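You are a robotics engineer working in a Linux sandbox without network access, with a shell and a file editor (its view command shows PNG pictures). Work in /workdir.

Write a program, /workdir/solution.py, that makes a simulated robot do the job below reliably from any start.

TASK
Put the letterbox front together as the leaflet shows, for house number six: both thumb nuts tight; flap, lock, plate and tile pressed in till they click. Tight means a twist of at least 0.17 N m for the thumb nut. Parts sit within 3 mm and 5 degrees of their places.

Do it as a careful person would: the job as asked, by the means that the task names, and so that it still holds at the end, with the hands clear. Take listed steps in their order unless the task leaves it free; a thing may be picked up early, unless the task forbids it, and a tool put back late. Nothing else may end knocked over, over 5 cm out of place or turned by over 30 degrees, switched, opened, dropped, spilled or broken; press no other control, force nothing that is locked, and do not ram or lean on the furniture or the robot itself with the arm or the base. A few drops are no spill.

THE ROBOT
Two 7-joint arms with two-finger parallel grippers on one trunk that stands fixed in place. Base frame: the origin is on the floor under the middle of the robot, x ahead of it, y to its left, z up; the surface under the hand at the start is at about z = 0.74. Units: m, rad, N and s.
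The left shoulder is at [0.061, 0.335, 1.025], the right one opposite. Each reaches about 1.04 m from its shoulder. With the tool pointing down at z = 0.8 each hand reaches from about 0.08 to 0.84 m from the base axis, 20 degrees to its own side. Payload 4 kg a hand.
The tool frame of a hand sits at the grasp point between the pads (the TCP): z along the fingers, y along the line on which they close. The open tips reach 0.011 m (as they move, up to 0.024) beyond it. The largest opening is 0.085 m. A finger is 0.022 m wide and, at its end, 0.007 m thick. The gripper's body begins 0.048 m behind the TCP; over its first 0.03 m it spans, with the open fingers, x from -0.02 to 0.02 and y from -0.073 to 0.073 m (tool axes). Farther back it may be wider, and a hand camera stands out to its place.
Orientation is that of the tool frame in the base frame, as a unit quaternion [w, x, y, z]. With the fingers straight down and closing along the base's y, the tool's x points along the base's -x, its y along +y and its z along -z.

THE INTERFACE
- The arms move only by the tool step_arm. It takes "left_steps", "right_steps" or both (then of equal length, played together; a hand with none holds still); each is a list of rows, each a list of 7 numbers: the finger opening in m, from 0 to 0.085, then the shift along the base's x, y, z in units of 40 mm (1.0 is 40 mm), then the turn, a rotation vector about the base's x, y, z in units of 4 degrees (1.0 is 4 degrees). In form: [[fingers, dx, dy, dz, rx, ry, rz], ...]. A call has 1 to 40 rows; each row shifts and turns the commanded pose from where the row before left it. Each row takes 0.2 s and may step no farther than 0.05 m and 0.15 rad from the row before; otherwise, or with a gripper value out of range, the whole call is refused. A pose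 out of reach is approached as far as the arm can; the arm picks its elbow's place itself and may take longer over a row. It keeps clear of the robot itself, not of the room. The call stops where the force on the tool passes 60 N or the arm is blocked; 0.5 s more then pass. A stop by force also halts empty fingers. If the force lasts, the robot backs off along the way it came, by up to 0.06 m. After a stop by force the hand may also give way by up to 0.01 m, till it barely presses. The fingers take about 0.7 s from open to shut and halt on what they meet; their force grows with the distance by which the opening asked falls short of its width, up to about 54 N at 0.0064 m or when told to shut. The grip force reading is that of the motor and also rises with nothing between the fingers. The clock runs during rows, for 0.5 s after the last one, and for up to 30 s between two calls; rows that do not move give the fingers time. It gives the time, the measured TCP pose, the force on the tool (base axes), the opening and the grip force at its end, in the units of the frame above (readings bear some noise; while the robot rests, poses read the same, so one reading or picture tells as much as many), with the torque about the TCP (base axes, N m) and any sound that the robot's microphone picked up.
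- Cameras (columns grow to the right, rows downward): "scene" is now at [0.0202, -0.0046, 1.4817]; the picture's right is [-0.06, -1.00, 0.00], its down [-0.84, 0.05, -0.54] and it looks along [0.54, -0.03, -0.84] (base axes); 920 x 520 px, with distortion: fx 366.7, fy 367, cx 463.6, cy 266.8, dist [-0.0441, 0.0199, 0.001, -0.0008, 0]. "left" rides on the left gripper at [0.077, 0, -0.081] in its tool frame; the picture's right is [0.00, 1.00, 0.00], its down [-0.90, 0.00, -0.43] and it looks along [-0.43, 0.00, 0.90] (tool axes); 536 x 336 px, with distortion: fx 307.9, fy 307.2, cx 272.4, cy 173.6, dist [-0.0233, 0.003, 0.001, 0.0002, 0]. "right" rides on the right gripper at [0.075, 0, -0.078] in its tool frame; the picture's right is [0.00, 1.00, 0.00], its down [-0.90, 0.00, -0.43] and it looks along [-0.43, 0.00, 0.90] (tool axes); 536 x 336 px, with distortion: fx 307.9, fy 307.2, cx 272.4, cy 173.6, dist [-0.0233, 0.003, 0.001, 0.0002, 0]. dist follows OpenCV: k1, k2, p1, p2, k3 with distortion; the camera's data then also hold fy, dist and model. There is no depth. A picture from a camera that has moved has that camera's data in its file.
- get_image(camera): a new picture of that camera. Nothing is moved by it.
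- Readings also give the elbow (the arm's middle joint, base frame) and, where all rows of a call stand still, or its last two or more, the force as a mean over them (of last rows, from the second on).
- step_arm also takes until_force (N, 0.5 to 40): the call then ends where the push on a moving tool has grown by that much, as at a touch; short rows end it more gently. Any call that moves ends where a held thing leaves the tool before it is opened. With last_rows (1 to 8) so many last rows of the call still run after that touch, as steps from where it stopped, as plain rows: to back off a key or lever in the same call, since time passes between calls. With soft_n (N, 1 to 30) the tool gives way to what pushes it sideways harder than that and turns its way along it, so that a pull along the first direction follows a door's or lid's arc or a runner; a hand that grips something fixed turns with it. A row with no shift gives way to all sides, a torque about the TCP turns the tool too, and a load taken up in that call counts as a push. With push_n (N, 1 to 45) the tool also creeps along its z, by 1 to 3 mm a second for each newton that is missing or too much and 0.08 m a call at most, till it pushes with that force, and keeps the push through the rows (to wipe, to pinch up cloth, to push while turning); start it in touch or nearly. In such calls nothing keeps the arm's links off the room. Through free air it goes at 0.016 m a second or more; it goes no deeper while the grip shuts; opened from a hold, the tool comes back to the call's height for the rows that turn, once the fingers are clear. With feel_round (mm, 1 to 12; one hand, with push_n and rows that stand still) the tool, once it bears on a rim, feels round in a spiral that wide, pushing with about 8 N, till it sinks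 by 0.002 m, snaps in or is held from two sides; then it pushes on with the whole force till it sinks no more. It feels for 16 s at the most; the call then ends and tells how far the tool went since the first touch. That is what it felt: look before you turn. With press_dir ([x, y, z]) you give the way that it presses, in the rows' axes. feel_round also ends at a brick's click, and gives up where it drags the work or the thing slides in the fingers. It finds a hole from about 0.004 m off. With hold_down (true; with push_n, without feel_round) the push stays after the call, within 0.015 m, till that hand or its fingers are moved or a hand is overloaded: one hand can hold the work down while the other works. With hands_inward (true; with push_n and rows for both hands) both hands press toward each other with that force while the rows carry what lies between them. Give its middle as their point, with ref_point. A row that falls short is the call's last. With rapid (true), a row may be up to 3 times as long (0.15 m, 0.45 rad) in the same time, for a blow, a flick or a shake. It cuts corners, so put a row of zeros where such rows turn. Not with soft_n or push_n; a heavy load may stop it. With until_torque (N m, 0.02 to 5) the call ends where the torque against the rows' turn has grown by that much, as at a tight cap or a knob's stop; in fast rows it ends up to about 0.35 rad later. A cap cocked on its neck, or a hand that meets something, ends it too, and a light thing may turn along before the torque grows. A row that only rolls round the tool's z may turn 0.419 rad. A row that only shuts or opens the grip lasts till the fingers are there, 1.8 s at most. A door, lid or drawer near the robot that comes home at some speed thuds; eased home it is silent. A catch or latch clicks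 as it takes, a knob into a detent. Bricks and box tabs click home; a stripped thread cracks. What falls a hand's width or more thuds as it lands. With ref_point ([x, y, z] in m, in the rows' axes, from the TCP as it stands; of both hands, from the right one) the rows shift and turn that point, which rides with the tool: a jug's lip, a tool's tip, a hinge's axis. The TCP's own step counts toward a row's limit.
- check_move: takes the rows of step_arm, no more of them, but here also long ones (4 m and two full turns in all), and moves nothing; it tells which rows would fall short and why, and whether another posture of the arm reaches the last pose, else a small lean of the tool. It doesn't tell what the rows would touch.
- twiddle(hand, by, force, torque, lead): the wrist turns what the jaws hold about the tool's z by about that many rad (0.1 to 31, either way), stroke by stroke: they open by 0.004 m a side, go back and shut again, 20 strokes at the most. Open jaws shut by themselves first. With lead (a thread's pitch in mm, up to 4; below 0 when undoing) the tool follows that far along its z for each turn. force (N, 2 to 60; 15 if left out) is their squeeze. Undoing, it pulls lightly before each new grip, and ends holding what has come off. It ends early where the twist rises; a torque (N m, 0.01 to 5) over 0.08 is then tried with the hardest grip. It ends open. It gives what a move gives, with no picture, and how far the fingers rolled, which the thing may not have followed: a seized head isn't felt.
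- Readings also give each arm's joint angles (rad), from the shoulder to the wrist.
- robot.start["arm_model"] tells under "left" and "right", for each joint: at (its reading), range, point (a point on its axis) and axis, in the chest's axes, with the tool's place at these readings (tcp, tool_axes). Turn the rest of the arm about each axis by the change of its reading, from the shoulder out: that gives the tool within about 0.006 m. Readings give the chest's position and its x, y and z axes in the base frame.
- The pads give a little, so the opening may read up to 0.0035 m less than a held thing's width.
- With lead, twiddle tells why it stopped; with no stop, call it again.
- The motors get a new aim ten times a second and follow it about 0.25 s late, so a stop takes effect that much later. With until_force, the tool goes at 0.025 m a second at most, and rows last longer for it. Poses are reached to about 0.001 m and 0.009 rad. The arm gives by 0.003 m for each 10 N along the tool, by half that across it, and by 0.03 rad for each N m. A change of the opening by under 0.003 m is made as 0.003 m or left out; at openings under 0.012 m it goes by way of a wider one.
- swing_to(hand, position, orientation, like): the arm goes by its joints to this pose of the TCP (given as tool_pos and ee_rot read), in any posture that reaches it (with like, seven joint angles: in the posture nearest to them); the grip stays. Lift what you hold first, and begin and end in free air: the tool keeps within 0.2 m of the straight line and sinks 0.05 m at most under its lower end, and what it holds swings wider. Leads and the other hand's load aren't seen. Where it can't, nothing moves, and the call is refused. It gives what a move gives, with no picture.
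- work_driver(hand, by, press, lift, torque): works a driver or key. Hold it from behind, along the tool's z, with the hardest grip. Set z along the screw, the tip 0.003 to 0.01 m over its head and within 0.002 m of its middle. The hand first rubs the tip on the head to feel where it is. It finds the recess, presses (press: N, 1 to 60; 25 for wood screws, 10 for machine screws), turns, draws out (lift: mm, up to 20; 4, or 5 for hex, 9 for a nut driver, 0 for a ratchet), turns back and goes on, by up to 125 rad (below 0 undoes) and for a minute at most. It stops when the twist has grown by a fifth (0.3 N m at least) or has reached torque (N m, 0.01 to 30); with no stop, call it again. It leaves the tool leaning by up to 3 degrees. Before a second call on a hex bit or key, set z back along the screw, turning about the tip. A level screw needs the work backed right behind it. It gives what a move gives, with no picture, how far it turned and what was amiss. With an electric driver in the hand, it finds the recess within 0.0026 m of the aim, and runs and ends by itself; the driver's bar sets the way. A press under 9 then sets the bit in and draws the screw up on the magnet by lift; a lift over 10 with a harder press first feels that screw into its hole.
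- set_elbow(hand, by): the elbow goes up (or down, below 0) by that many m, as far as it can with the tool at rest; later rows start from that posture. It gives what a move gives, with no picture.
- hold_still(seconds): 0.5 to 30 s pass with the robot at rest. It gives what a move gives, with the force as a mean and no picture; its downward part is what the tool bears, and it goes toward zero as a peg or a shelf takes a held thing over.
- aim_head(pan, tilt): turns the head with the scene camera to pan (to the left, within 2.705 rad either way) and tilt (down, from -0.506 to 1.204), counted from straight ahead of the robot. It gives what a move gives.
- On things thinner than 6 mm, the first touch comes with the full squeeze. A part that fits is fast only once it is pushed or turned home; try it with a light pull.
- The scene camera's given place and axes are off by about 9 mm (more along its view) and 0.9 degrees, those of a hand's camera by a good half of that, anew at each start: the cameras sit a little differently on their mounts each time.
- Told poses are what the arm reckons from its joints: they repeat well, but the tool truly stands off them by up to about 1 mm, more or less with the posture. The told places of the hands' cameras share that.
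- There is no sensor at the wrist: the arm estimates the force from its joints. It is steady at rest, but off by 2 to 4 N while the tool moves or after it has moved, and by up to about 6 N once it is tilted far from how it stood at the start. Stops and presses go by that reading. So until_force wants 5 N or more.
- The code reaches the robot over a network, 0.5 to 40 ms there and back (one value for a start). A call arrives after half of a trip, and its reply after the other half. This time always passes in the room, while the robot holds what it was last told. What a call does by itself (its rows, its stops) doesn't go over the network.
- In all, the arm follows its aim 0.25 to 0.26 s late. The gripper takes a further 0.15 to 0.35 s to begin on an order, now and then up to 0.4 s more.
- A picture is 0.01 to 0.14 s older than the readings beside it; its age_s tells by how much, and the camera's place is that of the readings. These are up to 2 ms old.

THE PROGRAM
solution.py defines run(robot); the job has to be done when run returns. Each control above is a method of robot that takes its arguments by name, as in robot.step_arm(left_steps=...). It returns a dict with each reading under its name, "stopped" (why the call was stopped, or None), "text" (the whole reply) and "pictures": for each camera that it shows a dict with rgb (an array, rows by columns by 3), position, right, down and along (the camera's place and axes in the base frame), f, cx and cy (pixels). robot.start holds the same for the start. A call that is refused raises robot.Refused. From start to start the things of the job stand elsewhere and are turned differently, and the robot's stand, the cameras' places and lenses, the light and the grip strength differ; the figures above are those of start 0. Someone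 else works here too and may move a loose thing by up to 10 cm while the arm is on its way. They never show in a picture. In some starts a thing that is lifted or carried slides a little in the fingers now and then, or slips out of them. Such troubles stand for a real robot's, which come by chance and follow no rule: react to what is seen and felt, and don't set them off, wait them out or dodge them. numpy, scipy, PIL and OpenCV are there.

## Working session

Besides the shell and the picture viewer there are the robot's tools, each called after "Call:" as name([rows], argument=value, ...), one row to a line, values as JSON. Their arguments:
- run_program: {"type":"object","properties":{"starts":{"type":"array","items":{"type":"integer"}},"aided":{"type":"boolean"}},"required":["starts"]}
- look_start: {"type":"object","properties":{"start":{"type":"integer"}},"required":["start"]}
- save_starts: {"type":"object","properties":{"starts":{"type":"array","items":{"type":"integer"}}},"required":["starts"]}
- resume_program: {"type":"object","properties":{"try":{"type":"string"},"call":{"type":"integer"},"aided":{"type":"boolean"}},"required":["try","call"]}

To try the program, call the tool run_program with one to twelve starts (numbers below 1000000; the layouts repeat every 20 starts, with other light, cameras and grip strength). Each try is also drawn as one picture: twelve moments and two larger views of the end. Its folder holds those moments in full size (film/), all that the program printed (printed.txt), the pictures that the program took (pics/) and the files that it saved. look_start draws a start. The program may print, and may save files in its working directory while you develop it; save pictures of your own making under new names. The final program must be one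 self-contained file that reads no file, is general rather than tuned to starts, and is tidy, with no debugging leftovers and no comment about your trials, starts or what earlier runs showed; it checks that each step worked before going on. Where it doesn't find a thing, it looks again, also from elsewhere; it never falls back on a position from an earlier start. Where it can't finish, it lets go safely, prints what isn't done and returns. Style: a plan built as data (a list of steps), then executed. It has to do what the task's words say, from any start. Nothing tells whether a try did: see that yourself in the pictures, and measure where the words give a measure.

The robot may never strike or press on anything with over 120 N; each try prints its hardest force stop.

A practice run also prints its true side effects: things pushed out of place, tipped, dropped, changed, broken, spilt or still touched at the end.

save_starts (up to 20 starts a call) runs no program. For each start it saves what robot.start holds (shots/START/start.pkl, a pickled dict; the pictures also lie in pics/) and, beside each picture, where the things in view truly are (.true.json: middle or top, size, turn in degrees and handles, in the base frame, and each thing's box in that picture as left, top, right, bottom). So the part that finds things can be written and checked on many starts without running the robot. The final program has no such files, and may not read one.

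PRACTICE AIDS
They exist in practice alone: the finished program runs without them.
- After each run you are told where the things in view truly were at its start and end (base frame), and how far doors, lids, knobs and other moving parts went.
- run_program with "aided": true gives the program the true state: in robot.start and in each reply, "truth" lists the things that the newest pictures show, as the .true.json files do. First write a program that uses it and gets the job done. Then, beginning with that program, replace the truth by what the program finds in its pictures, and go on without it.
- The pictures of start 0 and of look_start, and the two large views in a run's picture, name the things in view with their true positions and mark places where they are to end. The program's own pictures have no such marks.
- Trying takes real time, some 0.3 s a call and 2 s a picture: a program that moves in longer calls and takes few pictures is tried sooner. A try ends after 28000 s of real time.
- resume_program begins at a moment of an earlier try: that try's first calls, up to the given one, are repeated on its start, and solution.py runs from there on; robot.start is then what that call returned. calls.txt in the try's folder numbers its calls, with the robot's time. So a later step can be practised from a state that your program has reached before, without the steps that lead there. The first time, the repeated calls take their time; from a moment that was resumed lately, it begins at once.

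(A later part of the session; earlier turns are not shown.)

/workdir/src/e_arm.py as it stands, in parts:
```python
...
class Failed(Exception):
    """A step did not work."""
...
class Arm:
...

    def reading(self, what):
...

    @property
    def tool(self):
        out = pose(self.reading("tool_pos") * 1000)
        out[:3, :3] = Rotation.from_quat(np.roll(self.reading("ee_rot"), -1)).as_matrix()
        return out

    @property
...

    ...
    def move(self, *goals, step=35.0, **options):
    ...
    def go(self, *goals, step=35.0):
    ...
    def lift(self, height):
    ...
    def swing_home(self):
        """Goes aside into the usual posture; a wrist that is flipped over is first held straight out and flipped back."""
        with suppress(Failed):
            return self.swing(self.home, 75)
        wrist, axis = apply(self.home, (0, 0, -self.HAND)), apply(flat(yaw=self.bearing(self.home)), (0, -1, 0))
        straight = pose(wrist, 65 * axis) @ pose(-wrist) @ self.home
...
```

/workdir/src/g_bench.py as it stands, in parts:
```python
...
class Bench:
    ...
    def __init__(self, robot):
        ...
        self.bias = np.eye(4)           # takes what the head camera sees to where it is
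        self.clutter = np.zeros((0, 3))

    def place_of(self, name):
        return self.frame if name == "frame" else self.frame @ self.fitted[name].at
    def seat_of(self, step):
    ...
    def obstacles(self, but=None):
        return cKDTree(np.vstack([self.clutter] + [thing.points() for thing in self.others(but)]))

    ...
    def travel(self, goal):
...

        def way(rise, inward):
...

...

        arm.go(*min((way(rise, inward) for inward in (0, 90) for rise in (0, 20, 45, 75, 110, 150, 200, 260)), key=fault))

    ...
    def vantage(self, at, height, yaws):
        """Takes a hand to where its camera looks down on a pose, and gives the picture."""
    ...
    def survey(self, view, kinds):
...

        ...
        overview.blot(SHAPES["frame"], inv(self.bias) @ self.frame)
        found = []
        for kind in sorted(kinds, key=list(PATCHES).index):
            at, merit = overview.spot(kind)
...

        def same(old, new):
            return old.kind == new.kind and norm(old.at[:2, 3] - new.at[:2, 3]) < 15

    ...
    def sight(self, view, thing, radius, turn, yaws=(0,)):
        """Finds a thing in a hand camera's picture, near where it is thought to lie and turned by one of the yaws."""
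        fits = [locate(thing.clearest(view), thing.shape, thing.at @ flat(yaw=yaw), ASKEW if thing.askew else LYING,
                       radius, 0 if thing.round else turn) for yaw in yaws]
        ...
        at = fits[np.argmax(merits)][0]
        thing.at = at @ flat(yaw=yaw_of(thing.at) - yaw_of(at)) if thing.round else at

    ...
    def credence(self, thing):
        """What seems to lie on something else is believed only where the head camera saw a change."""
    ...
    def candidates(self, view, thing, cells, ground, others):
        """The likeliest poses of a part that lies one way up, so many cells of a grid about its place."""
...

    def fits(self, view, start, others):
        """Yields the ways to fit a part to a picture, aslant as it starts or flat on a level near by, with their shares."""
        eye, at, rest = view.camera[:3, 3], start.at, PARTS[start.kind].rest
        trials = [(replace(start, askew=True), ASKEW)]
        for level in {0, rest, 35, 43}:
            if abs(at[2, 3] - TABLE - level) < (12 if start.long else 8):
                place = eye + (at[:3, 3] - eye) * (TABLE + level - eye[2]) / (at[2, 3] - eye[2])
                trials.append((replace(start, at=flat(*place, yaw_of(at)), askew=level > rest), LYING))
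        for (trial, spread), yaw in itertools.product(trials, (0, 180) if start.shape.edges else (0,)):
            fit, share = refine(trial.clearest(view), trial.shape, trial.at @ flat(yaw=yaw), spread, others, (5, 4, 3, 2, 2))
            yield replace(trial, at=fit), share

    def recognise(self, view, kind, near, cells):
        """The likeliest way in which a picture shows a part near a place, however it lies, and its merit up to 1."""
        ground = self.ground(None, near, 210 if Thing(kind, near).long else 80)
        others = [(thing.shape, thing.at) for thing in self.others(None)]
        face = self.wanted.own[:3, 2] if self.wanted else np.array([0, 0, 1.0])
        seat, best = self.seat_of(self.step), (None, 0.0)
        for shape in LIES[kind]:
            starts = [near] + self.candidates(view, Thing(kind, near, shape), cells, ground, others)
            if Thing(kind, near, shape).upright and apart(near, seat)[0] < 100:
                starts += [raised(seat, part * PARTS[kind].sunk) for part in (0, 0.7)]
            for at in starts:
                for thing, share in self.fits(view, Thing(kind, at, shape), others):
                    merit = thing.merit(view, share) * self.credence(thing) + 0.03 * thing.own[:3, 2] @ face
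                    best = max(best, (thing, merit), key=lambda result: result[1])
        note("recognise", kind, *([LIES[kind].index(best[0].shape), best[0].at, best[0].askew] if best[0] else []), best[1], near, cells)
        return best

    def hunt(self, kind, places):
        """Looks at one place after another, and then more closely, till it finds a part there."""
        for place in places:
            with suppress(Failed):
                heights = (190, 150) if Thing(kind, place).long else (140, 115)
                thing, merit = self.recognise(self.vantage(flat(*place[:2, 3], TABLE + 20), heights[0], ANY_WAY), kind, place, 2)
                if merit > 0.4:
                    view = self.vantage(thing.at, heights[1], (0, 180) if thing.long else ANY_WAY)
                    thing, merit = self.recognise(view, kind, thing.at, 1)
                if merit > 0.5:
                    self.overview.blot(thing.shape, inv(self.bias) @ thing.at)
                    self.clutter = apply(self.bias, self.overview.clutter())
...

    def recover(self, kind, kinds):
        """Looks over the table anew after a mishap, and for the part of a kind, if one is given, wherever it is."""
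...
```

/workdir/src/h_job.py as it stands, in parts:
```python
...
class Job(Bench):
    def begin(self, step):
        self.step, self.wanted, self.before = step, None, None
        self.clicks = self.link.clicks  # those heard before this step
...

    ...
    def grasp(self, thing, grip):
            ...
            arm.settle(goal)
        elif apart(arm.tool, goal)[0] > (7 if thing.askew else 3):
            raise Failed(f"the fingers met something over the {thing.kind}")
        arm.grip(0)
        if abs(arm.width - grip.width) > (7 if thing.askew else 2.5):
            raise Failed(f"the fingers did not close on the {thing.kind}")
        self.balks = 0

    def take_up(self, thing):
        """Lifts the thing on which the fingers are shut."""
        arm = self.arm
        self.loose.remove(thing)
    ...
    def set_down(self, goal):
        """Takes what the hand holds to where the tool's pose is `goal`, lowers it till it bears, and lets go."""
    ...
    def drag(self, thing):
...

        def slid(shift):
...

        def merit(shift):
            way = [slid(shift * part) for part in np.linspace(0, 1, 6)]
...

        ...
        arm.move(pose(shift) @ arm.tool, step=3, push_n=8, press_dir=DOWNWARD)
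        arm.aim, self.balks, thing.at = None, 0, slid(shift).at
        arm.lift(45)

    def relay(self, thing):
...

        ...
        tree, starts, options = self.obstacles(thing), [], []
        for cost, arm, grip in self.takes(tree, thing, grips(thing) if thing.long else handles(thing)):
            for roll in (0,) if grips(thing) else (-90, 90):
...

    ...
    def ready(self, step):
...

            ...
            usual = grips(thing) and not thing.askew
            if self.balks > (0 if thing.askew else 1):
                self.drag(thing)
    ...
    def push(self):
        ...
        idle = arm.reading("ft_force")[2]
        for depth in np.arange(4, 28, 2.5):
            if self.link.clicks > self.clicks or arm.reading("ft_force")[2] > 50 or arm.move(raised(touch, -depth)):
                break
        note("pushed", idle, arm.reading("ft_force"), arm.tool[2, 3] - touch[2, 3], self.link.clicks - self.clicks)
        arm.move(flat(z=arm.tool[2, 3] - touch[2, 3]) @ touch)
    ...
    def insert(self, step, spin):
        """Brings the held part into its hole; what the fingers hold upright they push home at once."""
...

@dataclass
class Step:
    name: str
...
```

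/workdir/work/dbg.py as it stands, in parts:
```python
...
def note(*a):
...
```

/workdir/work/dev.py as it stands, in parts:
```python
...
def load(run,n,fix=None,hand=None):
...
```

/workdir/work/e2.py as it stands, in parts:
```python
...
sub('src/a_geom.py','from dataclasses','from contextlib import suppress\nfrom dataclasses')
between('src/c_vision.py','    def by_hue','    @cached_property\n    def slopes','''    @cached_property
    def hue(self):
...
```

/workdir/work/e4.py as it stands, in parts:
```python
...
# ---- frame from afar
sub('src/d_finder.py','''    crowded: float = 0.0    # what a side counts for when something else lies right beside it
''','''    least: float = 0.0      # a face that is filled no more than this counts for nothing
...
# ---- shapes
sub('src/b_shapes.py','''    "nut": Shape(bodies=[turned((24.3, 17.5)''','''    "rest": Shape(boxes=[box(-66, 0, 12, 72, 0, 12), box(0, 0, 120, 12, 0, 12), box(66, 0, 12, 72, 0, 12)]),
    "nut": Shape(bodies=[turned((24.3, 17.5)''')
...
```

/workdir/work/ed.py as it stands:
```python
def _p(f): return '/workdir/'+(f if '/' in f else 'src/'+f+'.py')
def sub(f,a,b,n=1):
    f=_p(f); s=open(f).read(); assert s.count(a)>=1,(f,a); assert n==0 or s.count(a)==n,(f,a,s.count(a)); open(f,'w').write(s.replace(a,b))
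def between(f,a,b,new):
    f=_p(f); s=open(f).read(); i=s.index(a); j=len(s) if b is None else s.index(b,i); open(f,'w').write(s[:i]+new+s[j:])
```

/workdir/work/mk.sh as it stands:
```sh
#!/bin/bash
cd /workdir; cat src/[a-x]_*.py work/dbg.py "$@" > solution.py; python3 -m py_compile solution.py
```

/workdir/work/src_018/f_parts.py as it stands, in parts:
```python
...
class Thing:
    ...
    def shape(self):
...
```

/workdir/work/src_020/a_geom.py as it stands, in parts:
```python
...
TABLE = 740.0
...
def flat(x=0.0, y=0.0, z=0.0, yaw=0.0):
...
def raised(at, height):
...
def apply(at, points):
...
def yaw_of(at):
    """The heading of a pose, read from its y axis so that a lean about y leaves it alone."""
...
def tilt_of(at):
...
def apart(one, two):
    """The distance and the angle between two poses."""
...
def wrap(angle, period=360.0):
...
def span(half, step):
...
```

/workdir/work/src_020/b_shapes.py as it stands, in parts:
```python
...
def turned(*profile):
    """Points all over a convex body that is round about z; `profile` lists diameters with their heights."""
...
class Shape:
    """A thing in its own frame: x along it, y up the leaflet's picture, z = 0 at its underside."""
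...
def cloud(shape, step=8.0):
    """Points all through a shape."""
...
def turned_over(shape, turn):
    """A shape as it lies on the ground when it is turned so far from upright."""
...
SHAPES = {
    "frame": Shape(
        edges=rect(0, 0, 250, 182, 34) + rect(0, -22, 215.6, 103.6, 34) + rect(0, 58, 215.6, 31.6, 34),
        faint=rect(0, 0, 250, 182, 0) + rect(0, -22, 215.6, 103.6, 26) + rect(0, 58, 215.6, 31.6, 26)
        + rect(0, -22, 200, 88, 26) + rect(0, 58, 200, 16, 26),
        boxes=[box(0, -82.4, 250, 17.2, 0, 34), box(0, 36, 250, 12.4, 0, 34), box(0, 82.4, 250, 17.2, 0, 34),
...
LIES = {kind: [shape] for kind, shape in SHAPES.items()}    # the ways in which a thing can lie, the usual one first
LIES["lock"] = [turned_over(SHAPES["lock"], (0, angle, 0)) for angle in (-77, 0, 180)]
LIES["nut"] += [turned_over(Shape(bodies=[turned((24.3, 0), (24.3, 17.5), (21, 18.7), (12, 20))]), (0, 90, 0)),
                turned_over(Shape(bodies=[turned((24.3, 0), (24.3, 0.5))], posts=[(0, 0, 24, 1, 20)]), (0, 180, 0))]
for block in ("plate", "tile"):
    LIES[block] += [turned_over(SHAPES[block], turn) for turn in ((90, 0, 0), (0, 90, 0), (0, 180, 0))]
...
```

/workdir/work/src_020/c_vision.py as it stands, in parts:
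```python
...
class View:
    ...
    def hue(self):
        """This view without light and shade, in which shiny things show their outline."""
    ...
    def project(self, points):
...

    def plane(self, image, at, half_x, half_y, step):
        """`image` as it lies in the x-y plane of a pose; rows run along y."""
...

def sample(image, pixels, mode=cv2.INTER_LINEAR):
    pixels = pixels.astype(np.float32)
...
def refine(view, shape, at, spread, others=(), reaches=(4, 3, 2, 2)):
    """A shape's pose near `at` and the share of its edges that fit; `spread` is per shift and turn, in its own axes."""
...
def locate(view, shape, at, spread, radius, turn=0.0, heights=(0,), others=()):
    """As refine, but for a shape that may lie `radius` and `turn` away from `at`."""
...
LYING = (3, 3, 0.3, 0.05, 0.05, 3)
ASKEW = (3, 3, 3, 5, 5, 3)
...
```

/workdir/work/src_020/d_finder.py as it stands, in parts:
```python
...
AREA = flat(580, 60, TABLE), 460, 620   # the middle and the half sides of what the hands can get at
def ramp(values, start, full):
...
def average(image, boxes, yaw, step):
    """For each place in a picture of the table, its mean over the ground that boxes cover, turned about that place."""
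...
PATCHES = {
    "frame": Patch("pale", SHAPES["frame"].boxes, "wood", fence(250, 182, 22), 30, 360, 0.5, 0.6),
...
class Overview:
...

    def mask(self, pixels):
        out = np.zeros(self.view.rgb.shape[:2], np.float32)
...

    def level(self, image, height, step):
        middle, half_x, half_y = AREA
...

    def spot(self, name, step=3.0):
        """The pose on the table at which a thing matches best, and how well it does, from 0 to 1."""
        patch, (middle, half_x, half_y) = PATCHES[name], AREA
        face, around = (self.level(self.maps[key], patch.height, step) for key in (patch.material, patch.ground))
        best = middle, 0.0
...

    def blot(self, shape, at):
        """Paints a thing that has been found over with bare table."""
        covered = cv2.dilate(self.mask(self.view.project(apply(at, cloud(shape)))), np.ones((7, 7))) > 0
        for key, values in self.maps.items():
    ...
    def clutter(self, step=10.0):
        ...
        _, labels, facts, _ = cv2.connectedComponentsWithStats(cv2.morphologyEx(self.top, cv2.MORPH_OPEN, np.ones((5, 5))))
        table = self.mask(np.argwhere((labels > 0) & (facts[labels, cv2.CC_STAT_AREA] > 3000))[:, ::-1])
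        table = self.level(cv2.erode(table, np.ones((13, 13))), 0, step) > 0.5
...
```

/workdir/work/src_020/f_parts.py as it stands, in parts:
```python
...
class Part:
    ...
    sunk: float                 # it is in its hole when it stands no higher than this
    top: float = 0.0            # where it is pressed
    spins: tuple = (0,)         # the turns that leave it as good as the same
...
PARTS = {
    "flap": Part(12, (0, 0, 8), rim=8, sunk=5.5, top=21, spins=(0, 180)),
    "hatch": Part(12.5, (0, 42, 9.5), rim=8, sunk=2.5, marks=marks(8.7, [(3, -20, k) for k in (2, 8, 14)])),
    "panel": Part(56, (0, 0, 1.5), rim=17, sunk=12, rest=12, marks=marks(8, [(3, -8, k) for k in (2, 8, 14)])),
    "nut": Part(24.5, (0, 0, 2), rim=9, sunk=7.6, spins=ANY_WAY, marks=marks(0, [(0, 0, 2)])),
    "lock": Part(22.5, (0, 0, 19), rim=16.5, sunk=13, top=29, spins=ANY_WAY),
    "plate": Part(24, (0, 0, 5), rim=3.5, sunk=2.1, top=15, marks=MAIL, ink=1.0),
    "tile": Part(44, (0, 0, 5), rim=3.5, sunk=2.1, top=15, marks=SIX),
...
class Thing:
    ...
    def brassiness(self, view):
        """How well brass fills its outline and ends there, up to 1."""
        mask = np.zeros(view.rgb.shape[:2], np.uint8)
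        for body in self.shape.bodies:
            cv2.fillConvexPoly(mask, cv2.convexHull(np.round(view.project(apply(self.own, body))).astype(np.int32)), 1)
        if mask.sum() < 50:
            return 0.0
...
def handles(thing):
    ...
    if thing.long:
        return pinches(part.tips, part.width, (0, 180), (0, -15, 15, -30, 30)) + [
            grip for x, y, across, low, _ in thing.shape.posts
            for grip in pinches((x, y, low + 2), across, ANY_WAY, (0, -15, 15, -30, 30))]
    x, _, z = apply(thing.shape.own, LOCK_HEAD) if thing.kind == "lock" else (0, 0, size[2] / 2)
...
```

```bash
cd /workdir && cat > work/t32.py <<'E'
exec(open('/workdir/work/dev.py').read())
S=pickle.load(open('/workdir/work/nuts.pkl','rb'))
from multiprocessing import Pool
NUT=Shape(bodies=[turned((16,0),(16,4)),turned((24.3,4.5),(24.3,17.3),(21,18.6),(12,20))])
L=[turned_over(NUT,(0,a,0)) for a in (0,90,180)]
def glimpse(view,shape,at,radius,others,step=0.7):
    points=apply(shape.own,np.vstack(shape.bodies)); roof=points[points[:,2]>points[:,2].max()-4.7]
    side=abs(shape.own[2,2])<0.5
    pallor=np.float32(view.hue.tone@(-1,0,1))
    level=flat(*at[:2,3],at[2,3]+roof[:,2].mean())
    near=view.plane(pallor,level,radius+21,radius+21,step)
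    wood=np.percentile(near,25)
    for other,other_at in others:
        cv2.fillConvexPoly(pallor,cv2.convexHull(np.round(view.project(apply(other_at,cloud(other)))).astype(np.int32)),float(wood))
    pallor=np.clip(pallor-wood,8,45)
    R=int(19/step)
    mask=np.zeros((2*R+1,2*R+1),np.float32); cv2.fillConvexPoly(mask,cv2.convexHull(np.round(roof[:,:2]/step+R).astype(np.int32)),1.0)
    mask=cv2.GaussianBlur(mask,(0,0),1.5)
    best=(-9,)
    for yaw in range(0,360,10) if side else (0,):
        plane=level@flat(yaw=yaw)
        m=cv2.matchTemplate(view.plane(pallor,plane,radius+19,radius+19,step),mask,cv2.TM_CCOEFF_NORMED)
        light=view.plane(view.tone.mean(2),plane@flat(z=roof[:,2].max()-roof[:,2].mean()),radius+19,radius+19,step)
        gy,gx=np.gradient(light)
        ribs=cv2.matchTemplate(np.float32((gy**2-gx**2)/(gx**2+gy**2+4)),mask/mask.sum(),cv2.TM_CCORR)
        y,x=np.mgrid[-R:R+1,-R:R+1]*step; r=np.hypot(x,y)
        hole=cv2.matchTemplate(np.float32(np.log(light+5)),np.float32((r>4)*(r<7)/((r>4)*(r<7)).sum()-(r<2)/(r<2).sum()),cv2.TM_CCORR)
        tot=m+(0.3*(ribs-0.17) if side else 0)+(np.clip(hole-0.25,-0.3,0.15) if shape.own[2,2]<-0.5 else 0)
        _,b,_,(i,j)=cv2.minMaxLoc(tot); c=(tot.shape[0]-1)/2
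        if b>best[0]: best=(b,plane@flat((i-c)*step,(j-c)*step),m[j,i],ribs[j,i],hole[j,i])
    return best
def job(s):
    v=load(s['run'],s['n']); st=v.state
    others=[(SHAPES['frame'],st['frame'])]+[(LIES[k][i],at) for k,at,i,_ in st['loose'] if k!='nut'] if st['frame'] is not None else []
    return [glimpse(v,sh,flat(s['p'][0]+3,s['p'][1]-4,TABLE),14,others) for sh in L]
T=[s for s in S if s['p'][2]<760]
with Pool(2) as p: R=p.map(job,T)
for k,(name,lo,hi) in enumerate((('up',0,8),('side',70,110),('down',170,180))):
    print(name); M=[];E=[]
    for r,s in list(zip(R,T)):
        if lo<=s['tilt']<=hi:
            mg=r[k][0]-max(x[0] for i,x in enumerate(r) if i!=k); M.append(mg); e=norm(r[k][1][:2,3]-s['p'][:2]); E.append(e)
            if k==1 or mg<0.02 or r[k][0]<0.7: print('  ',s['run'],s['n'],round(s['dist']),np.array([x[0] for x in r]),'ribs %.2f hole %.2f err %.1f'%(r[1][3],r[2][4],e),round(wrap(yaw_of(r[1][1])-s['yaw']-90)))
    print(len(M),np.percentile(M,(0,5,25,50)),'err',np.percentile(E,(50,90,100)))
E
time python3 work/t32.py
```

```text
up
   020_start53 p180 233 [0.95 0.76 0.94] ribs 0.13 hole 0.25 err 1.3 -84
   020_start53 p183 152 [0.65 0.58 0.4 ] ribs 0.10 hole 0.19 err 2.2 106
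   020_start59 p245 153 [0.88 0.74 0.87] ribs 0.05 hole 0.25 err 1.3 103
   021_start40 p221 187 [0.7  0.69 0.42] ribs 0.04 hole -0.43 err 4.0 61
   021_start51 p153 228 [0.94 0.76 0.92] ribs 0.10 hole 0.27 err 2.1 90
100 [0.01 0.03 0.1  0.13] err [1.24 2.62 3.97]
side
   021_start40 p458 267 [0.89 0.98 0.68] ribs 0.24 hole 0.18 err 1.3 0
   021_start40 p461 224 [0.91 0.96 0.72] ribs 0.23 hole 0.18 err 2.0 0
   021_start40 p467 153 [0.74 0.88 0.58] ribs 0.08 hole 0.08 err 1.6 150
   021_start40 p497 265 [0.92 0.92 0.84] ribs 0.27 hole 0.18 err 1.6 2
   021_start40 p500 223 [0.9  0.89 0.82] ribs 0.24 hole 0.23 err 1.8 -8
   021_start40 p503 155 [0.93 0.88 0.83] ribs 0.20 hole 0.26 err 2.8 -8
   021_start40 p523 265 [0.9  0.99 0.66] ribs 0.26 hole 0.08 err 0.3 -2
   021_start40 p526 221 [0.94 0.96 0.67] ribs 0.29 hole 0.07 err 0.4 -2
   021_start40 p529 161 [0.86 0.93 0.68] ribs 0.31 hole 0.15 err 0.6 -2
   021_start40 p542 268 [0.91 1.02 0.62] ribs 0.39 hole -0.01 err 0.7 -1
   021_start40 p545 223 [0.92 1.   0.63] ribs 0.38 hole -0.02 err 1.3 -1
   021_start40 p548 152 [0.87 0.92 0.79] ribs 0.26 hole 0.37 err 0.4 -1
   021_start47 p370 263 [0.91 0.9  0.68] ribs 0.18 hole 0.03 err 2.6 165
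   021_start47 p373 225 [0.9  0.85 0.61] ribs 0.17 hole -0.26 err 4.1 165
   021_start47 p376 155 [0.77 0.86 0.6 ] ribs 0.19 hole 0.39 err 1.3 -175
15 [-0.05 -0.05 -0.    0.05] err [1.33 2.71 4.08]
down
34 [0.13 0.14 0.14 0.15] err [0.92 1.66 1.96]
real	0m15.165s
user	0m28.983s
sys	0m0.469s
```

```bash
cd /workdir && cp -r src work/src_021 && cat > work/e7.py <<'E'
from ed import *
# ---- shapes
between('b_shapes','LIES["lock"] =','for block in','''LIES["lock"] = [turned_over(SHAPES["lock"], (0, -77, 0)), SHAPES["lock"], turned_over(SHAPES["lock"], (0, 180, 0))]
LIES["nut"] += [turned_over(Shape(bodies=[turned((16, 0), (16, 4)),
                                          turned((24.3, 4.5), (24.3, 17.3), (21, 18.6), (12, 20))]), (0, 90, 0)),
                turned_over(Shape(bodies=[turned((16, 0), (24.3, 4.5))], posts=[(0, 0, 24, 5, 20)]), (0, 180, 0))]
''')
# ---- vision helper
sub('c_vision','''    def plane(self, image''','''    def mask(self, points):
        """The pixels that the hull of some points covers."""
        return hull_mask(self.project(points), self.rgb.shape[:2])

    def plane(self, image''')
sub('c_vision','''def sample(image,''','''def hull_mask(pixels, size):
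    return cv2.fillConvexPoly(np.zeros(size, np.float32), cv2.convexHull(np.round(pixels).astype(np.int32)), 1.0)


def sample(image,''')
between('d_finder','    def mask(self, pixels):','    def level(','')
sub('d_finder','self.mask(self.view.project(apply(at, cloud(shape))))','self.view.mask(apply(at, cloud(shape)))')
sub('d_finder','self.mask(np.argwhere((labels > 0) & (facts[labels, cv2.CC_STAT_AREA] > 3000))[:, ::-1])','hull_mask(np.argwhere((labels > 0) & (facts[labels, cv2.CC_STAT_AREA] > 3000))[:, ::-1], labels.shape)')
between('d_finder','    def spot(','    def blot(','''    def spot(self, name, near=None, step=3.0):
        """The pose on the table, anywhere or near a given one, at which a thing matches best, and how well, up to 1."""
        patch, (middle, half_x, half_y) = PATCHES[name], AREA
        reach = 15 + np.abs(patch.around).max() * 1.5
        middle, half_x, half_y = AREA if near is None else (flat(*near[:2, 3], TABLE), reach, reach)
        face, around = (self.view.plane(self.maps[key], raised(middle, patch.height), half_x, half_y, step)
                        for key in (patch.material, patch.ground))
        x, y = np.meshgrid(span(half_x, step), span(half_y, step))
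        best = middle, 0.0
        for yaw in np.arange(0, patch.period, 5):
            sides = np.sort([average(around, [side], yaw, step) for side in patch.around], 0)
            sides[0] += patch.crowded * (1 - sides[0])
            match = ramp(average(face, patch.face, yaw, step), patch.least, 1) * np.sqrt(sides.prod(0))
            _, merit, _, (column, row) = cv2.minMaxLoc(match * (near is None or np.hypot(x, y) < 15))
            if merit > best[1]:
                best = middle @ flat(x[row, column], y[row, column], 0, yaw), merit
        return best

''')
sub('d_finder','''        patch, (middle, half_x, half_y) = PATCHES[name], AREA
        reach''','''        patch = PATCHES[name]
        reach''')
# ---- parts
sub('f_parts',', spins=ANY_WAY, marks=marks(0, [(0, 0, 2)])),',', spins=ANY_WAY),')
between('f_parts','    @property\n    def marked','    @property\n    def rest','''    @property
    def marked(self):
        """It has marks, and they face up."""
        return self.upright and PARTS[self.kind].marks is not None

''')
between('f_parts','        mask = np.zeros(view.rgb.shape[:2], np.uint8)','        if mask.sum() < 50','''        mask = np.uint8(np.max([view.mask(apply(self.own, body)) for body in self.shape.bodies], 0))
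''')
between('f_parts','    def merit(','@dataclass\nclass Grip','''    def glimpse(self, view, radius, turn, others=(), share=None):
        """Where a nut shows best within a radius and a turn, and its merit.

        What faces up mirrors the ceiling and the rest the table; off the table the share of its edges that fit counts
        instead. Lying on its side it shows its ribs, and upside down its hole.
        """
        step, half = 0.7, 19
        points = apply(self.shape.own, np.vstack(self.shape.bodies))
        roof = points[points[:, 2] > points[:, 2].max() - 4.7]
        away = np.hypot(*np.meshgrid(span(half, step), span(half, step)))
        mask = cv2.GaussianBlur(hull_mask(roof[:, :2] / step + len(away) // 2, away.shape), (0, 0), 1.5)
        boss, hole = (away > 4) & (away < 7), away < 2
        pallor = np.float32(view.hue.tone @ (-1, 0, 1))
        pallor -= np.percentile(view.plane(pallor, self.at, radius + half, radius + half, 2), 25)
        for shape, at in others:
            pallor *= 1 - view.mask(apply(at, cloud(shape)))
        best = self.at, 0.0
        for yaw in span(0 if self.round else turn, 10):
            at = self.at @ flat(yaw=yaw)
            sheen, light = (view.plane(image, at @ flat(z=z), radius + half, radius + half, step) for image, z in
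                            ((np.clip(pallor, 8, 45), roof[:, 2].mean()), (view.tone.mean(2), roof[:, 2].max())))
            merits = cv2.matchTemplate(sheen, mask, cv2.TM_CCOEFF_NORMED) if share is None else np.array([[share]])
            if not self.round:
                across, along = np.square(np.gradient(light))
                merits += 0.6 * (cv2.matchTemplate((across - along) / (across + along + 4), mask / mask.sum(), cv2.TM_CCORR) - 0.1)
            elif not self.upright:
                depth = cv2.matchTemplate(np.log(light + 5), np.float32(boss / boss.sum() - hole / hole.sum()), cv2.TM_CCORR)
                merits += np.clip(depth - 0.35, -0.3, 0.15)
            _, merit, _, place = cv2.minMaxLoc(merits)
            if merit > best[1]:
                best = at @ flat(*(np.subtract(place, len(merits) // 2) * step)), merit
        return best

    def merit(self, view, share):
        """How well a view shows it, about 1 at best, given the share of its edges that fit."""
        if self.kind == "lock":
            return (share + self.brassiness(view)) / 2
        if self.kind == "nut":
            return self.glimpse(view, 0, 0, share=share)[1]
        return share * (0.5 + self.likeness(view)) if self.marked else share


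''')
E
cd work && python3 e7.py && cd .. && cat > work/t33.py <<'E'
exec(open('/workdir/work/dev.py').read())
S=pickle.load(open('/workdir/work/nuts.pkl','rb'))
from multiprocessing import Pool
def job(s):
    v=load(s['run'],s['n']); st=v.state
    others=[(SHAPES['frame'],st['frame'])]+[(LIES[k][i],at) for k,at,i,_ in st['loose'] if k!='nut'] if st['frame'] is not None else []
    return [Thing('nut',flat(s['p'][0]+3,s['p'][1]-4,TABLE),sh).glimpse(v,14,180,others) for sh in LIES['nut']]
T=[s for s in S if s['p'][2]<760]
with Pool(2) as p: R=p.map(job,T)
for k,(name,lo,hi) in enumerate((('up',0,8),('side',70,110),('down',170,180))):
    print(name); M=[];E=[]
    for r,s in list(zip(R,T)):
        if lo<=s['tilt']<=hi:
            mg=r[k][1]-max(x[1] for i,x in enumerate(r) if i!=k); M.append(mg); e=norm(r[k][0][:2,3]-s['p'][:2]); E.append(e)
            if k==1 or mg<0.02 or r[k][1]<0.7: print('  ',s['run'],s['n'],round(s['dist']),np.array([x[1] for x in r]),'err %.1f'%e,round(wrap(yaw_of(r[1][0])-s['yaw']-90)))
    print(len(M),np.percentile(M,(0,5,25,50)),'err',np.percentile(E,(50,90,100)))
E
time python3 work/t33.py
```

```text
up
   020_start53 p183 152 [0.59 0.52 0.31] err 2.2 -64
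   020_start54 p149 128 [0.92 0.93 0.66] err 0.3 72
   021_start40 p221 187 [0.7  0.72 0.42] err 4.0 41
   021_start41 p134 149 [0.54 0.47 0.38] err 1.9 106
   021_start45 p422 156 [0.65 0.64 0.43] err 0.3 -108
100 [-0.02  0.04  0.09  0.11] err [1.3  2.98 3.97]
side
   021_start40 p458 267 [0.88 1.05 0.59] err 1.3 0
   021_start40 p461 224 [0.91 1.03 0.63] err 2.0 0
   021_start40 p467 153 [0.74 0.89 0.47] err 1.6 150
   021_start40 p497 265 [0.93 0.99 0.72] err 1.6 2
   021_start40 p500 223 [0.89 0.95 0.7 ] err 2.3 2
   021_start40 p503 155 [0.93 0.94 0.74] err 2.8 -8
   021_start40 p523 265 [0.89 1.06 0.59] err 0.3 -2
   021_start40 p526 221 [0.93 1.05 0.64] err 0.1 8
   021_start40 p529 161 [0.81 0.92 0.53] err 0.6 -2
   021_start40 p542 268 [0.9  1.13 0.6 ] err 0.7 -1
   021_start40 p545 223 [0.91 1.12 0.62] err 0.7 -1
   021_start40 p548 152 [0.86 0.94 0.68] err 0.4 -1
   021_start47 p370 263 [0.91 0.94 0.61] err 2.6 165
   021_start47 p373 225 [0.9  0.91 0.61] err 5.1 165
   021_start47 p376 155 [0.72 0.84 0.45] err 2.2 175
15 [0.   0.01 0.06 0.12] err [1.56 2.71 5.07]
down
34 [0.07 0.14 0.15 0.15] err [1.03 1.69 2.  ]
real	0m15.428s
user	0m29.470s
sys	0m0.549s
```

```bash
cd /workdir && head -c 1800 work/t26.py; echo ------; head -c 1800 work/t27.py; echo -----; head -c 1500 work/t28.py; echo ----; cat work/tr.py; grep -h "^# recognise" runs/021_start45/log.txt | head -3
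```

```text
exec(open('/workdir/work/dev.py').read())
run=sys.argv[1]
ims=[]
for n in sys.argv[2:]:
    v=load(run,int(n)); s=v.state
    items=[(k,s['frame']@at) for k,at in s['fitted'].values() if k=='panel']
    ims.append(draw(v,items,z=1.5)[:504,:804])
sheet(ims,2)
------
exec(open('/workdir/work/dev.py').read())
import re
from multiprocessing import Pool
def job(a):
    run,n,kind=a
    v=load(run,n); s=v.state
    k,at,li,_=s['load']
    others=[(LIES[k][li],v.tool@at)]+[(SHAPES[k2],s['frame']@a2) for k2,a2 in s['fitted'].values()]
    at,share=locate(v,SHAPES['frame'],s['frame'],LYING,5,1,others=others)
    sh0=refine(v,SHAPES['frame'],s['frame'],LYING,others)[1]
    bad=[refine(v,SHAPES['frame'],s['frame']@flat(x,y,0,t),LYING,others)[1] for x,y,t in ((20,15,8),(-15,-25,-12),(30,5,3),(5,-30,20))]
    return kind,round(share,2),round(sh0,2),round(apart(at,s['frame'])[0],1),np.round(bad,2).max(),len(outline(v,SHAPES['frame'],s['frame'],others))
jobs=[]
for d in sorted(glob.glob('/workdir/runs/020_*')):
    L=open(d+'/log.txt').read().split('\n')
    for i,l in enumerate(L):
        m=re.match(r'# held (flap|hatch|panel)',l)
        if m and not L[i+1].startswith('# base') and not L[i+1].startswith('# SLID'):
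            n=int(re.match(r'  \[(\d+)\]',L[i-1]).group(1)); jobs.append((os.path.basename(d),n,m.group(1)))
with Pool(8) as p: R=p.map(job,jobs)
for k in ('flap','hatch','panel'): print(k,[tuple(float(x) for x in r[1:]) for r in R if r[0]==k])
-----
exec(open('/workdir/work/dev.py').read())
def truths(v,key):
    for t in v.truth or []:
        if key in t['name']:
            p=[x for k,x in t.items() if isinstance(x,list) and len(x)==3 and k!='size'][0]
            yield np.array(p)*1000,[x for k,x in t.items() if 'turn' in k][0],[x for k,x in t.items() if 'tilt' in k][0],t
if __name__=='__main__':
    ims=[];seen=set()
    for d in sorted(glob.glob('/workdir/runs/021_*')):
        for f in sorted(glob.glob(d+'/p*.pkl')):
            dd=pickle.load(open(f,'rb'))
            if dd['hand']=='scene' or dd['state']['load']: continue
            v=None
            for t in dd['truth'] or []:
                if 'nut' in t['name'] and [x for k,x in t.items() if 'tilt' in k][0]>8:
                    v=v or load(os.path.basename(d),os.path.basename(f)[:-4])
                    p=np.array([x for k,x in t.items() if isinstance(x,list) and len(x)==3 and k!='size'][0])*1000
                    dist=norm(p-v.camera[:3,3]); key=(d,tuple(np.round(p/6)))
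                    u=v.project(p)
                    if dist<215 and key not in seen and 60<u[0]<470 and 40<u[1]<230:
                        seen.add(key); im=draw(v,[],z=3,crop=(p,34)); tilt=[x for k,x in t.items() if 'tilt' in k][0]
                        cv2.putText(im,f'{d[-2:]}/{os.path.basename(f)[1:-4]} t{tilt} z{p[2]:.0f}',(2,14),0,.5,(255,255,255),1); ims.append(im)
    print(len(ims),t); sheet(ims[:48],8)
----
import pickle,glob,sys
run=sys.argv[1]; lo,hi=int(sys.argv[2]),int(sys.argv[3]); keys=sys.argv[4:]
for f in sorted(glob.glob(f'/workdir/runs/{run}/p*.pkl'),key=lambda f:(len(f),f)):
    n=int(f.split('/')[-1][1:-4])
    if not lo<=n<=hi: continue
    d=pickle.load(open(f,'rb'))
    if n==lo and 0: print(d['truth'][0])
    out=[]
    for t in d['truth'] or []:
        if any(k in t['name'] for k in keys):
            p=[v for k,v in t.items() if isinstance(v,list) and len(v)==3 and k!='size'][0]
            out.append((t['name'].split()[-1],[round(v*1000) for v in p],*[v for k,v in t.items() if 'turn' in k or 'tilt' in k or 'yaw' in k]))
    print(n,d['hand'][0],*out)
# recognise hatch 0 [318.9 352.2 761.5 -0.3 1.5 110.2] True 0.27 [350.3 377.2 740.0 0.0 0.0 115.0] 2
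# recognise hatch 0 [420.6 27.9 773.3 6.8 -12.5 -85.4] True 0.53 [419.1 18.6 825.3 0.1 0.2 -90.2] 2
# recognise hatch 0 [459.5 71.7 775.0 -0.0 0.0 90.0] True 0.76 [420.6 27.9 773.3 6.8 -12.5 -85.4] 1
```

```bash
cd /workdir && cat > work/e8.py <<'E'
from ed import *
sub('f_parts','''        return pinches(part.tips, part.width, (0, 180), (0, -15, 15, -30, 30)) + [
            grip for x, y, across, low, _ in thing.shape.posts
            for grip in pinches((x, y, low + 2), across, ANY_WAY, (0, -15, 15, -30, 30))]''',
'''        aside = 20 if thing.kind == "flap" else 40
        holds = [(np.add(part.tips, (x, 0, 0)), part.width, (0, 180), abs(x) / 10) for x in (0, -aside, aside)]
        holds += [((x, y, low + 2), across, ANY_WAY, 2) for x, y, across, low, _ in thing.shape.posts]
        return [replace(grip, cost=grip.cost + cost) for tips, width, yaws, cost in holds
                for grip in pinches(tips, width, yaws, (0, -15, 15, -30, 30))]''')
sub('g_bench','''        self.clutter = np.zeros((0, 3))
''','''        self.clutter = np.zeros((0, 3))
        self.bumps = []                 # where the finger tips have met something unforeseen
''')
sub('g_bench','np.vstack([self.clutter] + [thing','np.vstack([self.clutter] + self.bumps + [thing')
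sub('g_bench','''        arm.go(*min((way(rise, inward) for inward in (0, 90) for rise in (0, 20, 45, 75, 110, 150, 200, 260)), key=fault))''',
'''        ways = [way(rise, inward) for inward in (0, 90) for rise in (0, 20, 45, 75, 110, 150, 200, 260)]
        arm.go(*min(ways, key=fault), step=22 if arm.load else 35)''')
between('g_bench','        found = []\n','        def same','''        found, order = [], list(PATCHES).index
        known = [(old.kind, inv(self.bias) @ old.at) for old in self.loose if old.kind in kinds]
        for kind, near in sorted(known, key=lambda old: order(old[0])) + [(kind, None) for kind in sorted(kinds, key=order)]:
            if [thing.kind for thing in found].count(kind) < kinds.count(kind):
                at, merit = overview.spot(kind, near)
                note("spot", kind, at, merit, near is not None)
                if merit > 0.48:
                    found.append(Thing(kind, self.bias @ raised(at, PARTS[kind].rest), LIES[kind][0]))
                    overview.blot(found[-1].shape, raised(at, PARTS[kind].rest))

''')
between('g_bench','        fits = [locate(thing.clearest(view)','        thing.at = at @ flat(yaw=yaw_of(thing.at)','''        if thing.kind == "nut" and not thing.upright and not thing.askew:
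            at, merit = thing.glimpse(view, radius, 0)
        else:
            fits = [locate(thing.clearest(view), thing.shape, thing.at @ flat(yaw=yaw), ASKEW if thing.askew else LYING,
                           radius, 0 if thing.round else turn) for yaw in yaws]
            at, merit = max(((at, replace(thing, at=at).merit(view, share) if len(yaws) > 1 else share) for at, share in fits),
                            key=lambda result: result[1])
        note("sight", thing.kind, at, merit, radius)
        if merit < (0.3 if thing.askew else 0.4):
            raise Failed(f"the {thing.kind} is not where it was")
''')
between('g_bench','    def fits(','    def recover(','''    def fits(self, view, start, others):
        """Yields the ways to fit a part to a picture, aslant as it starts or flat on a level near by, with their shares."""
        eye, at, rest = view.camera[:3, 3], start.at, PARTS[start.kind].rest
        trials = [(replace(start, askew=True), ASKEW)]
        for level in {0, rest, 35, 43}:
            if abs(at[2, 3] - TABLE - level) < (12 if start.long else 8):
                place = eye + (at[:3, 3] - eye) * (TABLE + level - eye[2]) / (at[2, 3] - eye[2])
                trials.append((replace(start, at=flat(*place, yaw_of(at)), askew=level > rest), LYING))
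        for (trial, spread), yaw in itertools.product(trials, (0, 180) if start.shape.edges else (0,)):
            fit, share = refine(trial.clearest(view), trial.shape, trial.at @ flat(yaw=yaw), spread, others, (5, 4, 3, 2, 2))
            if not trial.askew or fit[2, 3] > TABLE + 5 or tilt_of(fit) > (3 if start.long else 12):
                yield replace(trial, at=fit), share

    def readings(self, view, kind, near, cells):
        """Yields the ways in which a picture may show a part near a place, however it lies, with their merits."""
        ground = self.ground(None, near, 210 if Thing(kind, near).long else 80)
        others = [(thing.shape, thing.at) for thing in self.others(None)]
        seat = self.seat_of(self.step)
        for shape in LIES[kind]:
            lying = Thing(kind, flat(*near[:2, 3], TABLE), shape)
            starts = [near] + self.candidates(view, lying, cells, ground, others)
            if lying.upright and apart(near, seat)[0] < 100:
                starts += [raised(seat, part * PARTS[kind].sunk) for part in (0, 0.7)]
            for at in starts:
                for thing, share in self.fits(view, Thing(kind, at, shape), others):
                    if kind != "nut" or thing.at[2, 3] > TABLE + 10:
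                        yield thing, thing.merit(view, share) * self.credence(thing)
            if kind == "nut":
                lying.at, merit = lying.glimpse(view, 16 * cells + 8, 180, others)
                yield lying, merit

    def recognise(self, view, kind, near, cells):
        """The likeliest of those readings; a part is a little more likely to lie the way up that it did before."""
        face = self.wanted.own[:3, 2] if self.wanted else np.array([0, 0, 1.0])
        best = max(((thing, merit + 0.02 * thing.own[:3, 2] @ face) for thing, merit in self.readings(view, kind, near, cells)),
                   key=lambda result: result[1], default=(None, 0.0))
        note("recognise", kind, *([LIES[kind].index(best[0].shape), best[0].at, best[0].askew] if best[0] else []), best[1], near, cells)
        return best

    def sightings(self, kind, places):
        """Looks at one place after another, and closely from several sides at what may be a part; yields what it sees."""
        for place in places:
            with suppress(Failed):
                long = Thing(kind, place).long
                view = self.vantage(flat(*place[:2, 3], TABLE + 20), 190 if long else 140, ANY_WAY)
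                thing, merit = self.recognise(view, kind, place, 2)
                for turn in (0, 30, -30):
                    if merit > 0.4:
                        view = self.vantage(thing.at @ flat(turn, turn), 150 if long else 115, (turn, turn + 180) if long else ANY_WAY)
                        thing, merit = self.recognise(view, kind, thing.at, 1)
                        yield thing, merit

    def hunt(self, kind, places):
        """Finds a part at one of these places: the first sighting that is beyond doubt, or else the best."""
        best = None, 0.5
        for sighting in self.sightings(kind, places):
            best = max(best, sighting, key=lambda result: result[1])
            if best[1] > PARTS[kind].sure:
                break
        if best[0] is None:
            raise Failed(f"no {kind} is to be seen")
        self.wanted = best[0]
        self.overview.blot(self.wanted.shape, inv(self.bias) @ self.wanted.at)
        self.clutter = apply(self.bias, self.overview.clutter())
        self.loose.insert(0, self.wanted)

''')
sub('f_parts','''    top: float = 0.0 ''','''    sure: float                 # a sighting of it with this merit is beyond doubt
    top: float = 0.0 ''')
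for k,v in (('rim=8, sunk=5.5',0.65),('rim=8, sunk=2.5',0.85),('rim=17, sunk=12',0.85),('rim=9, sunk=7.6',0.7),('rim=16.5, sunk=13',0.6)):
    sub('f_parts',k,k+', sure=%s'%v)
sub('f_parts','rim=3.5, sunk=2.1','rim=3.5, sunk=2.1, sure=0.65',2)
# ---- job
sub('h_job','''self.step, self.wanted, self.before = step, None, None''','''self.step, self.wanted, self.before, self.bumps = step, None, None, []''')
sub('h_job','''        elif apart(arm.tool, goal)[0] > (7 if thing.askew else 3):
            raise Failed(f"the fingers met something over the {thing.kind}")
        arm.grip(0)
        if abs(arm.width - grip.width) > (7 if thing.askew else 2.5):
            raise Failed(f"the fingers did not close on the {thing.kind}")
        self.balks = 0
''','''        elif apart(arm.tool, goal)[0] > (7 if thing.askew else 3):
            self.bumps.append(apply(arm.tool, hand_balls(arm.opening)[:4, :3]))
            raise Failed(f"the fingers met something over the {thing.kind}")
        tips = apply(arm.tool, hand_balls(arm.opening)[:4, :3])
        arm.grip(0)
        if abs(arm.width - grip.width) > (7 if thing.askew else 2.5):
            self.bumps.append(tips)
            raise Failed(f"the fingers did not close on the {thing.kind}")
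        self.balks, self.bumps = 0, []
''')
sub('h_job','''        arm.aim, self.balks, thing.at = None, 0, slid(shift).at''','''        arm.aim, self.balks, self.bumps, thing.at = None, 0, [], slid(shift).at''')
sub('h_job','if self.balks > (0 if thing.askew else 1):','if self.balks > 1:')
sub('h_job','grips(thing) if thing.long else handles(thing)):','[grip for grip in handles(thing) if grip.width > 10]):')
sub('h_job','''                with suppress(Failed):
                    self.set_down(self.origin)''','''                with suppress(Failed):
                    arm.lift(30)
                    self.set_down(self.origin)''')
between('h_job','        for depth in np.arange(4, 28, 2.5):','        note("pushed"','''        for depth in np.arange(4, 56, 2.5):
            if (self.link.clicks > self.clicks or arm.reading("ft_force")[2] > 50 or arm.tool[2, 3] < touch[2, 3] - 32
                    or arm.move(raised(touch, -depth))):
                break
''')
E
cd work && python3 e8.py && cd .. && bash work/mk.sh && grep -h "^# pushed" runs/020_*/log.txt runs/021_*/log.txt | awk '{print $(NF-1),$NF}' | sort -n | sed -n '1,12p;$p' | tr '\n' ';'; grep -h "^# pushed" runs/021_*/log.txt | grep " 0$"
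```

```text
-12.40 1;-11.00 1;-10.50 1;-10.30 1;-8.30 1;-7.50 0;-6.50 1;-6.30 1;-6.10 1;-5.90 1;-5.00 1;-4.50 1;-0.30 0;# pushed -0.30 [-5.1 -5.7 24.6] -7.50 0
```

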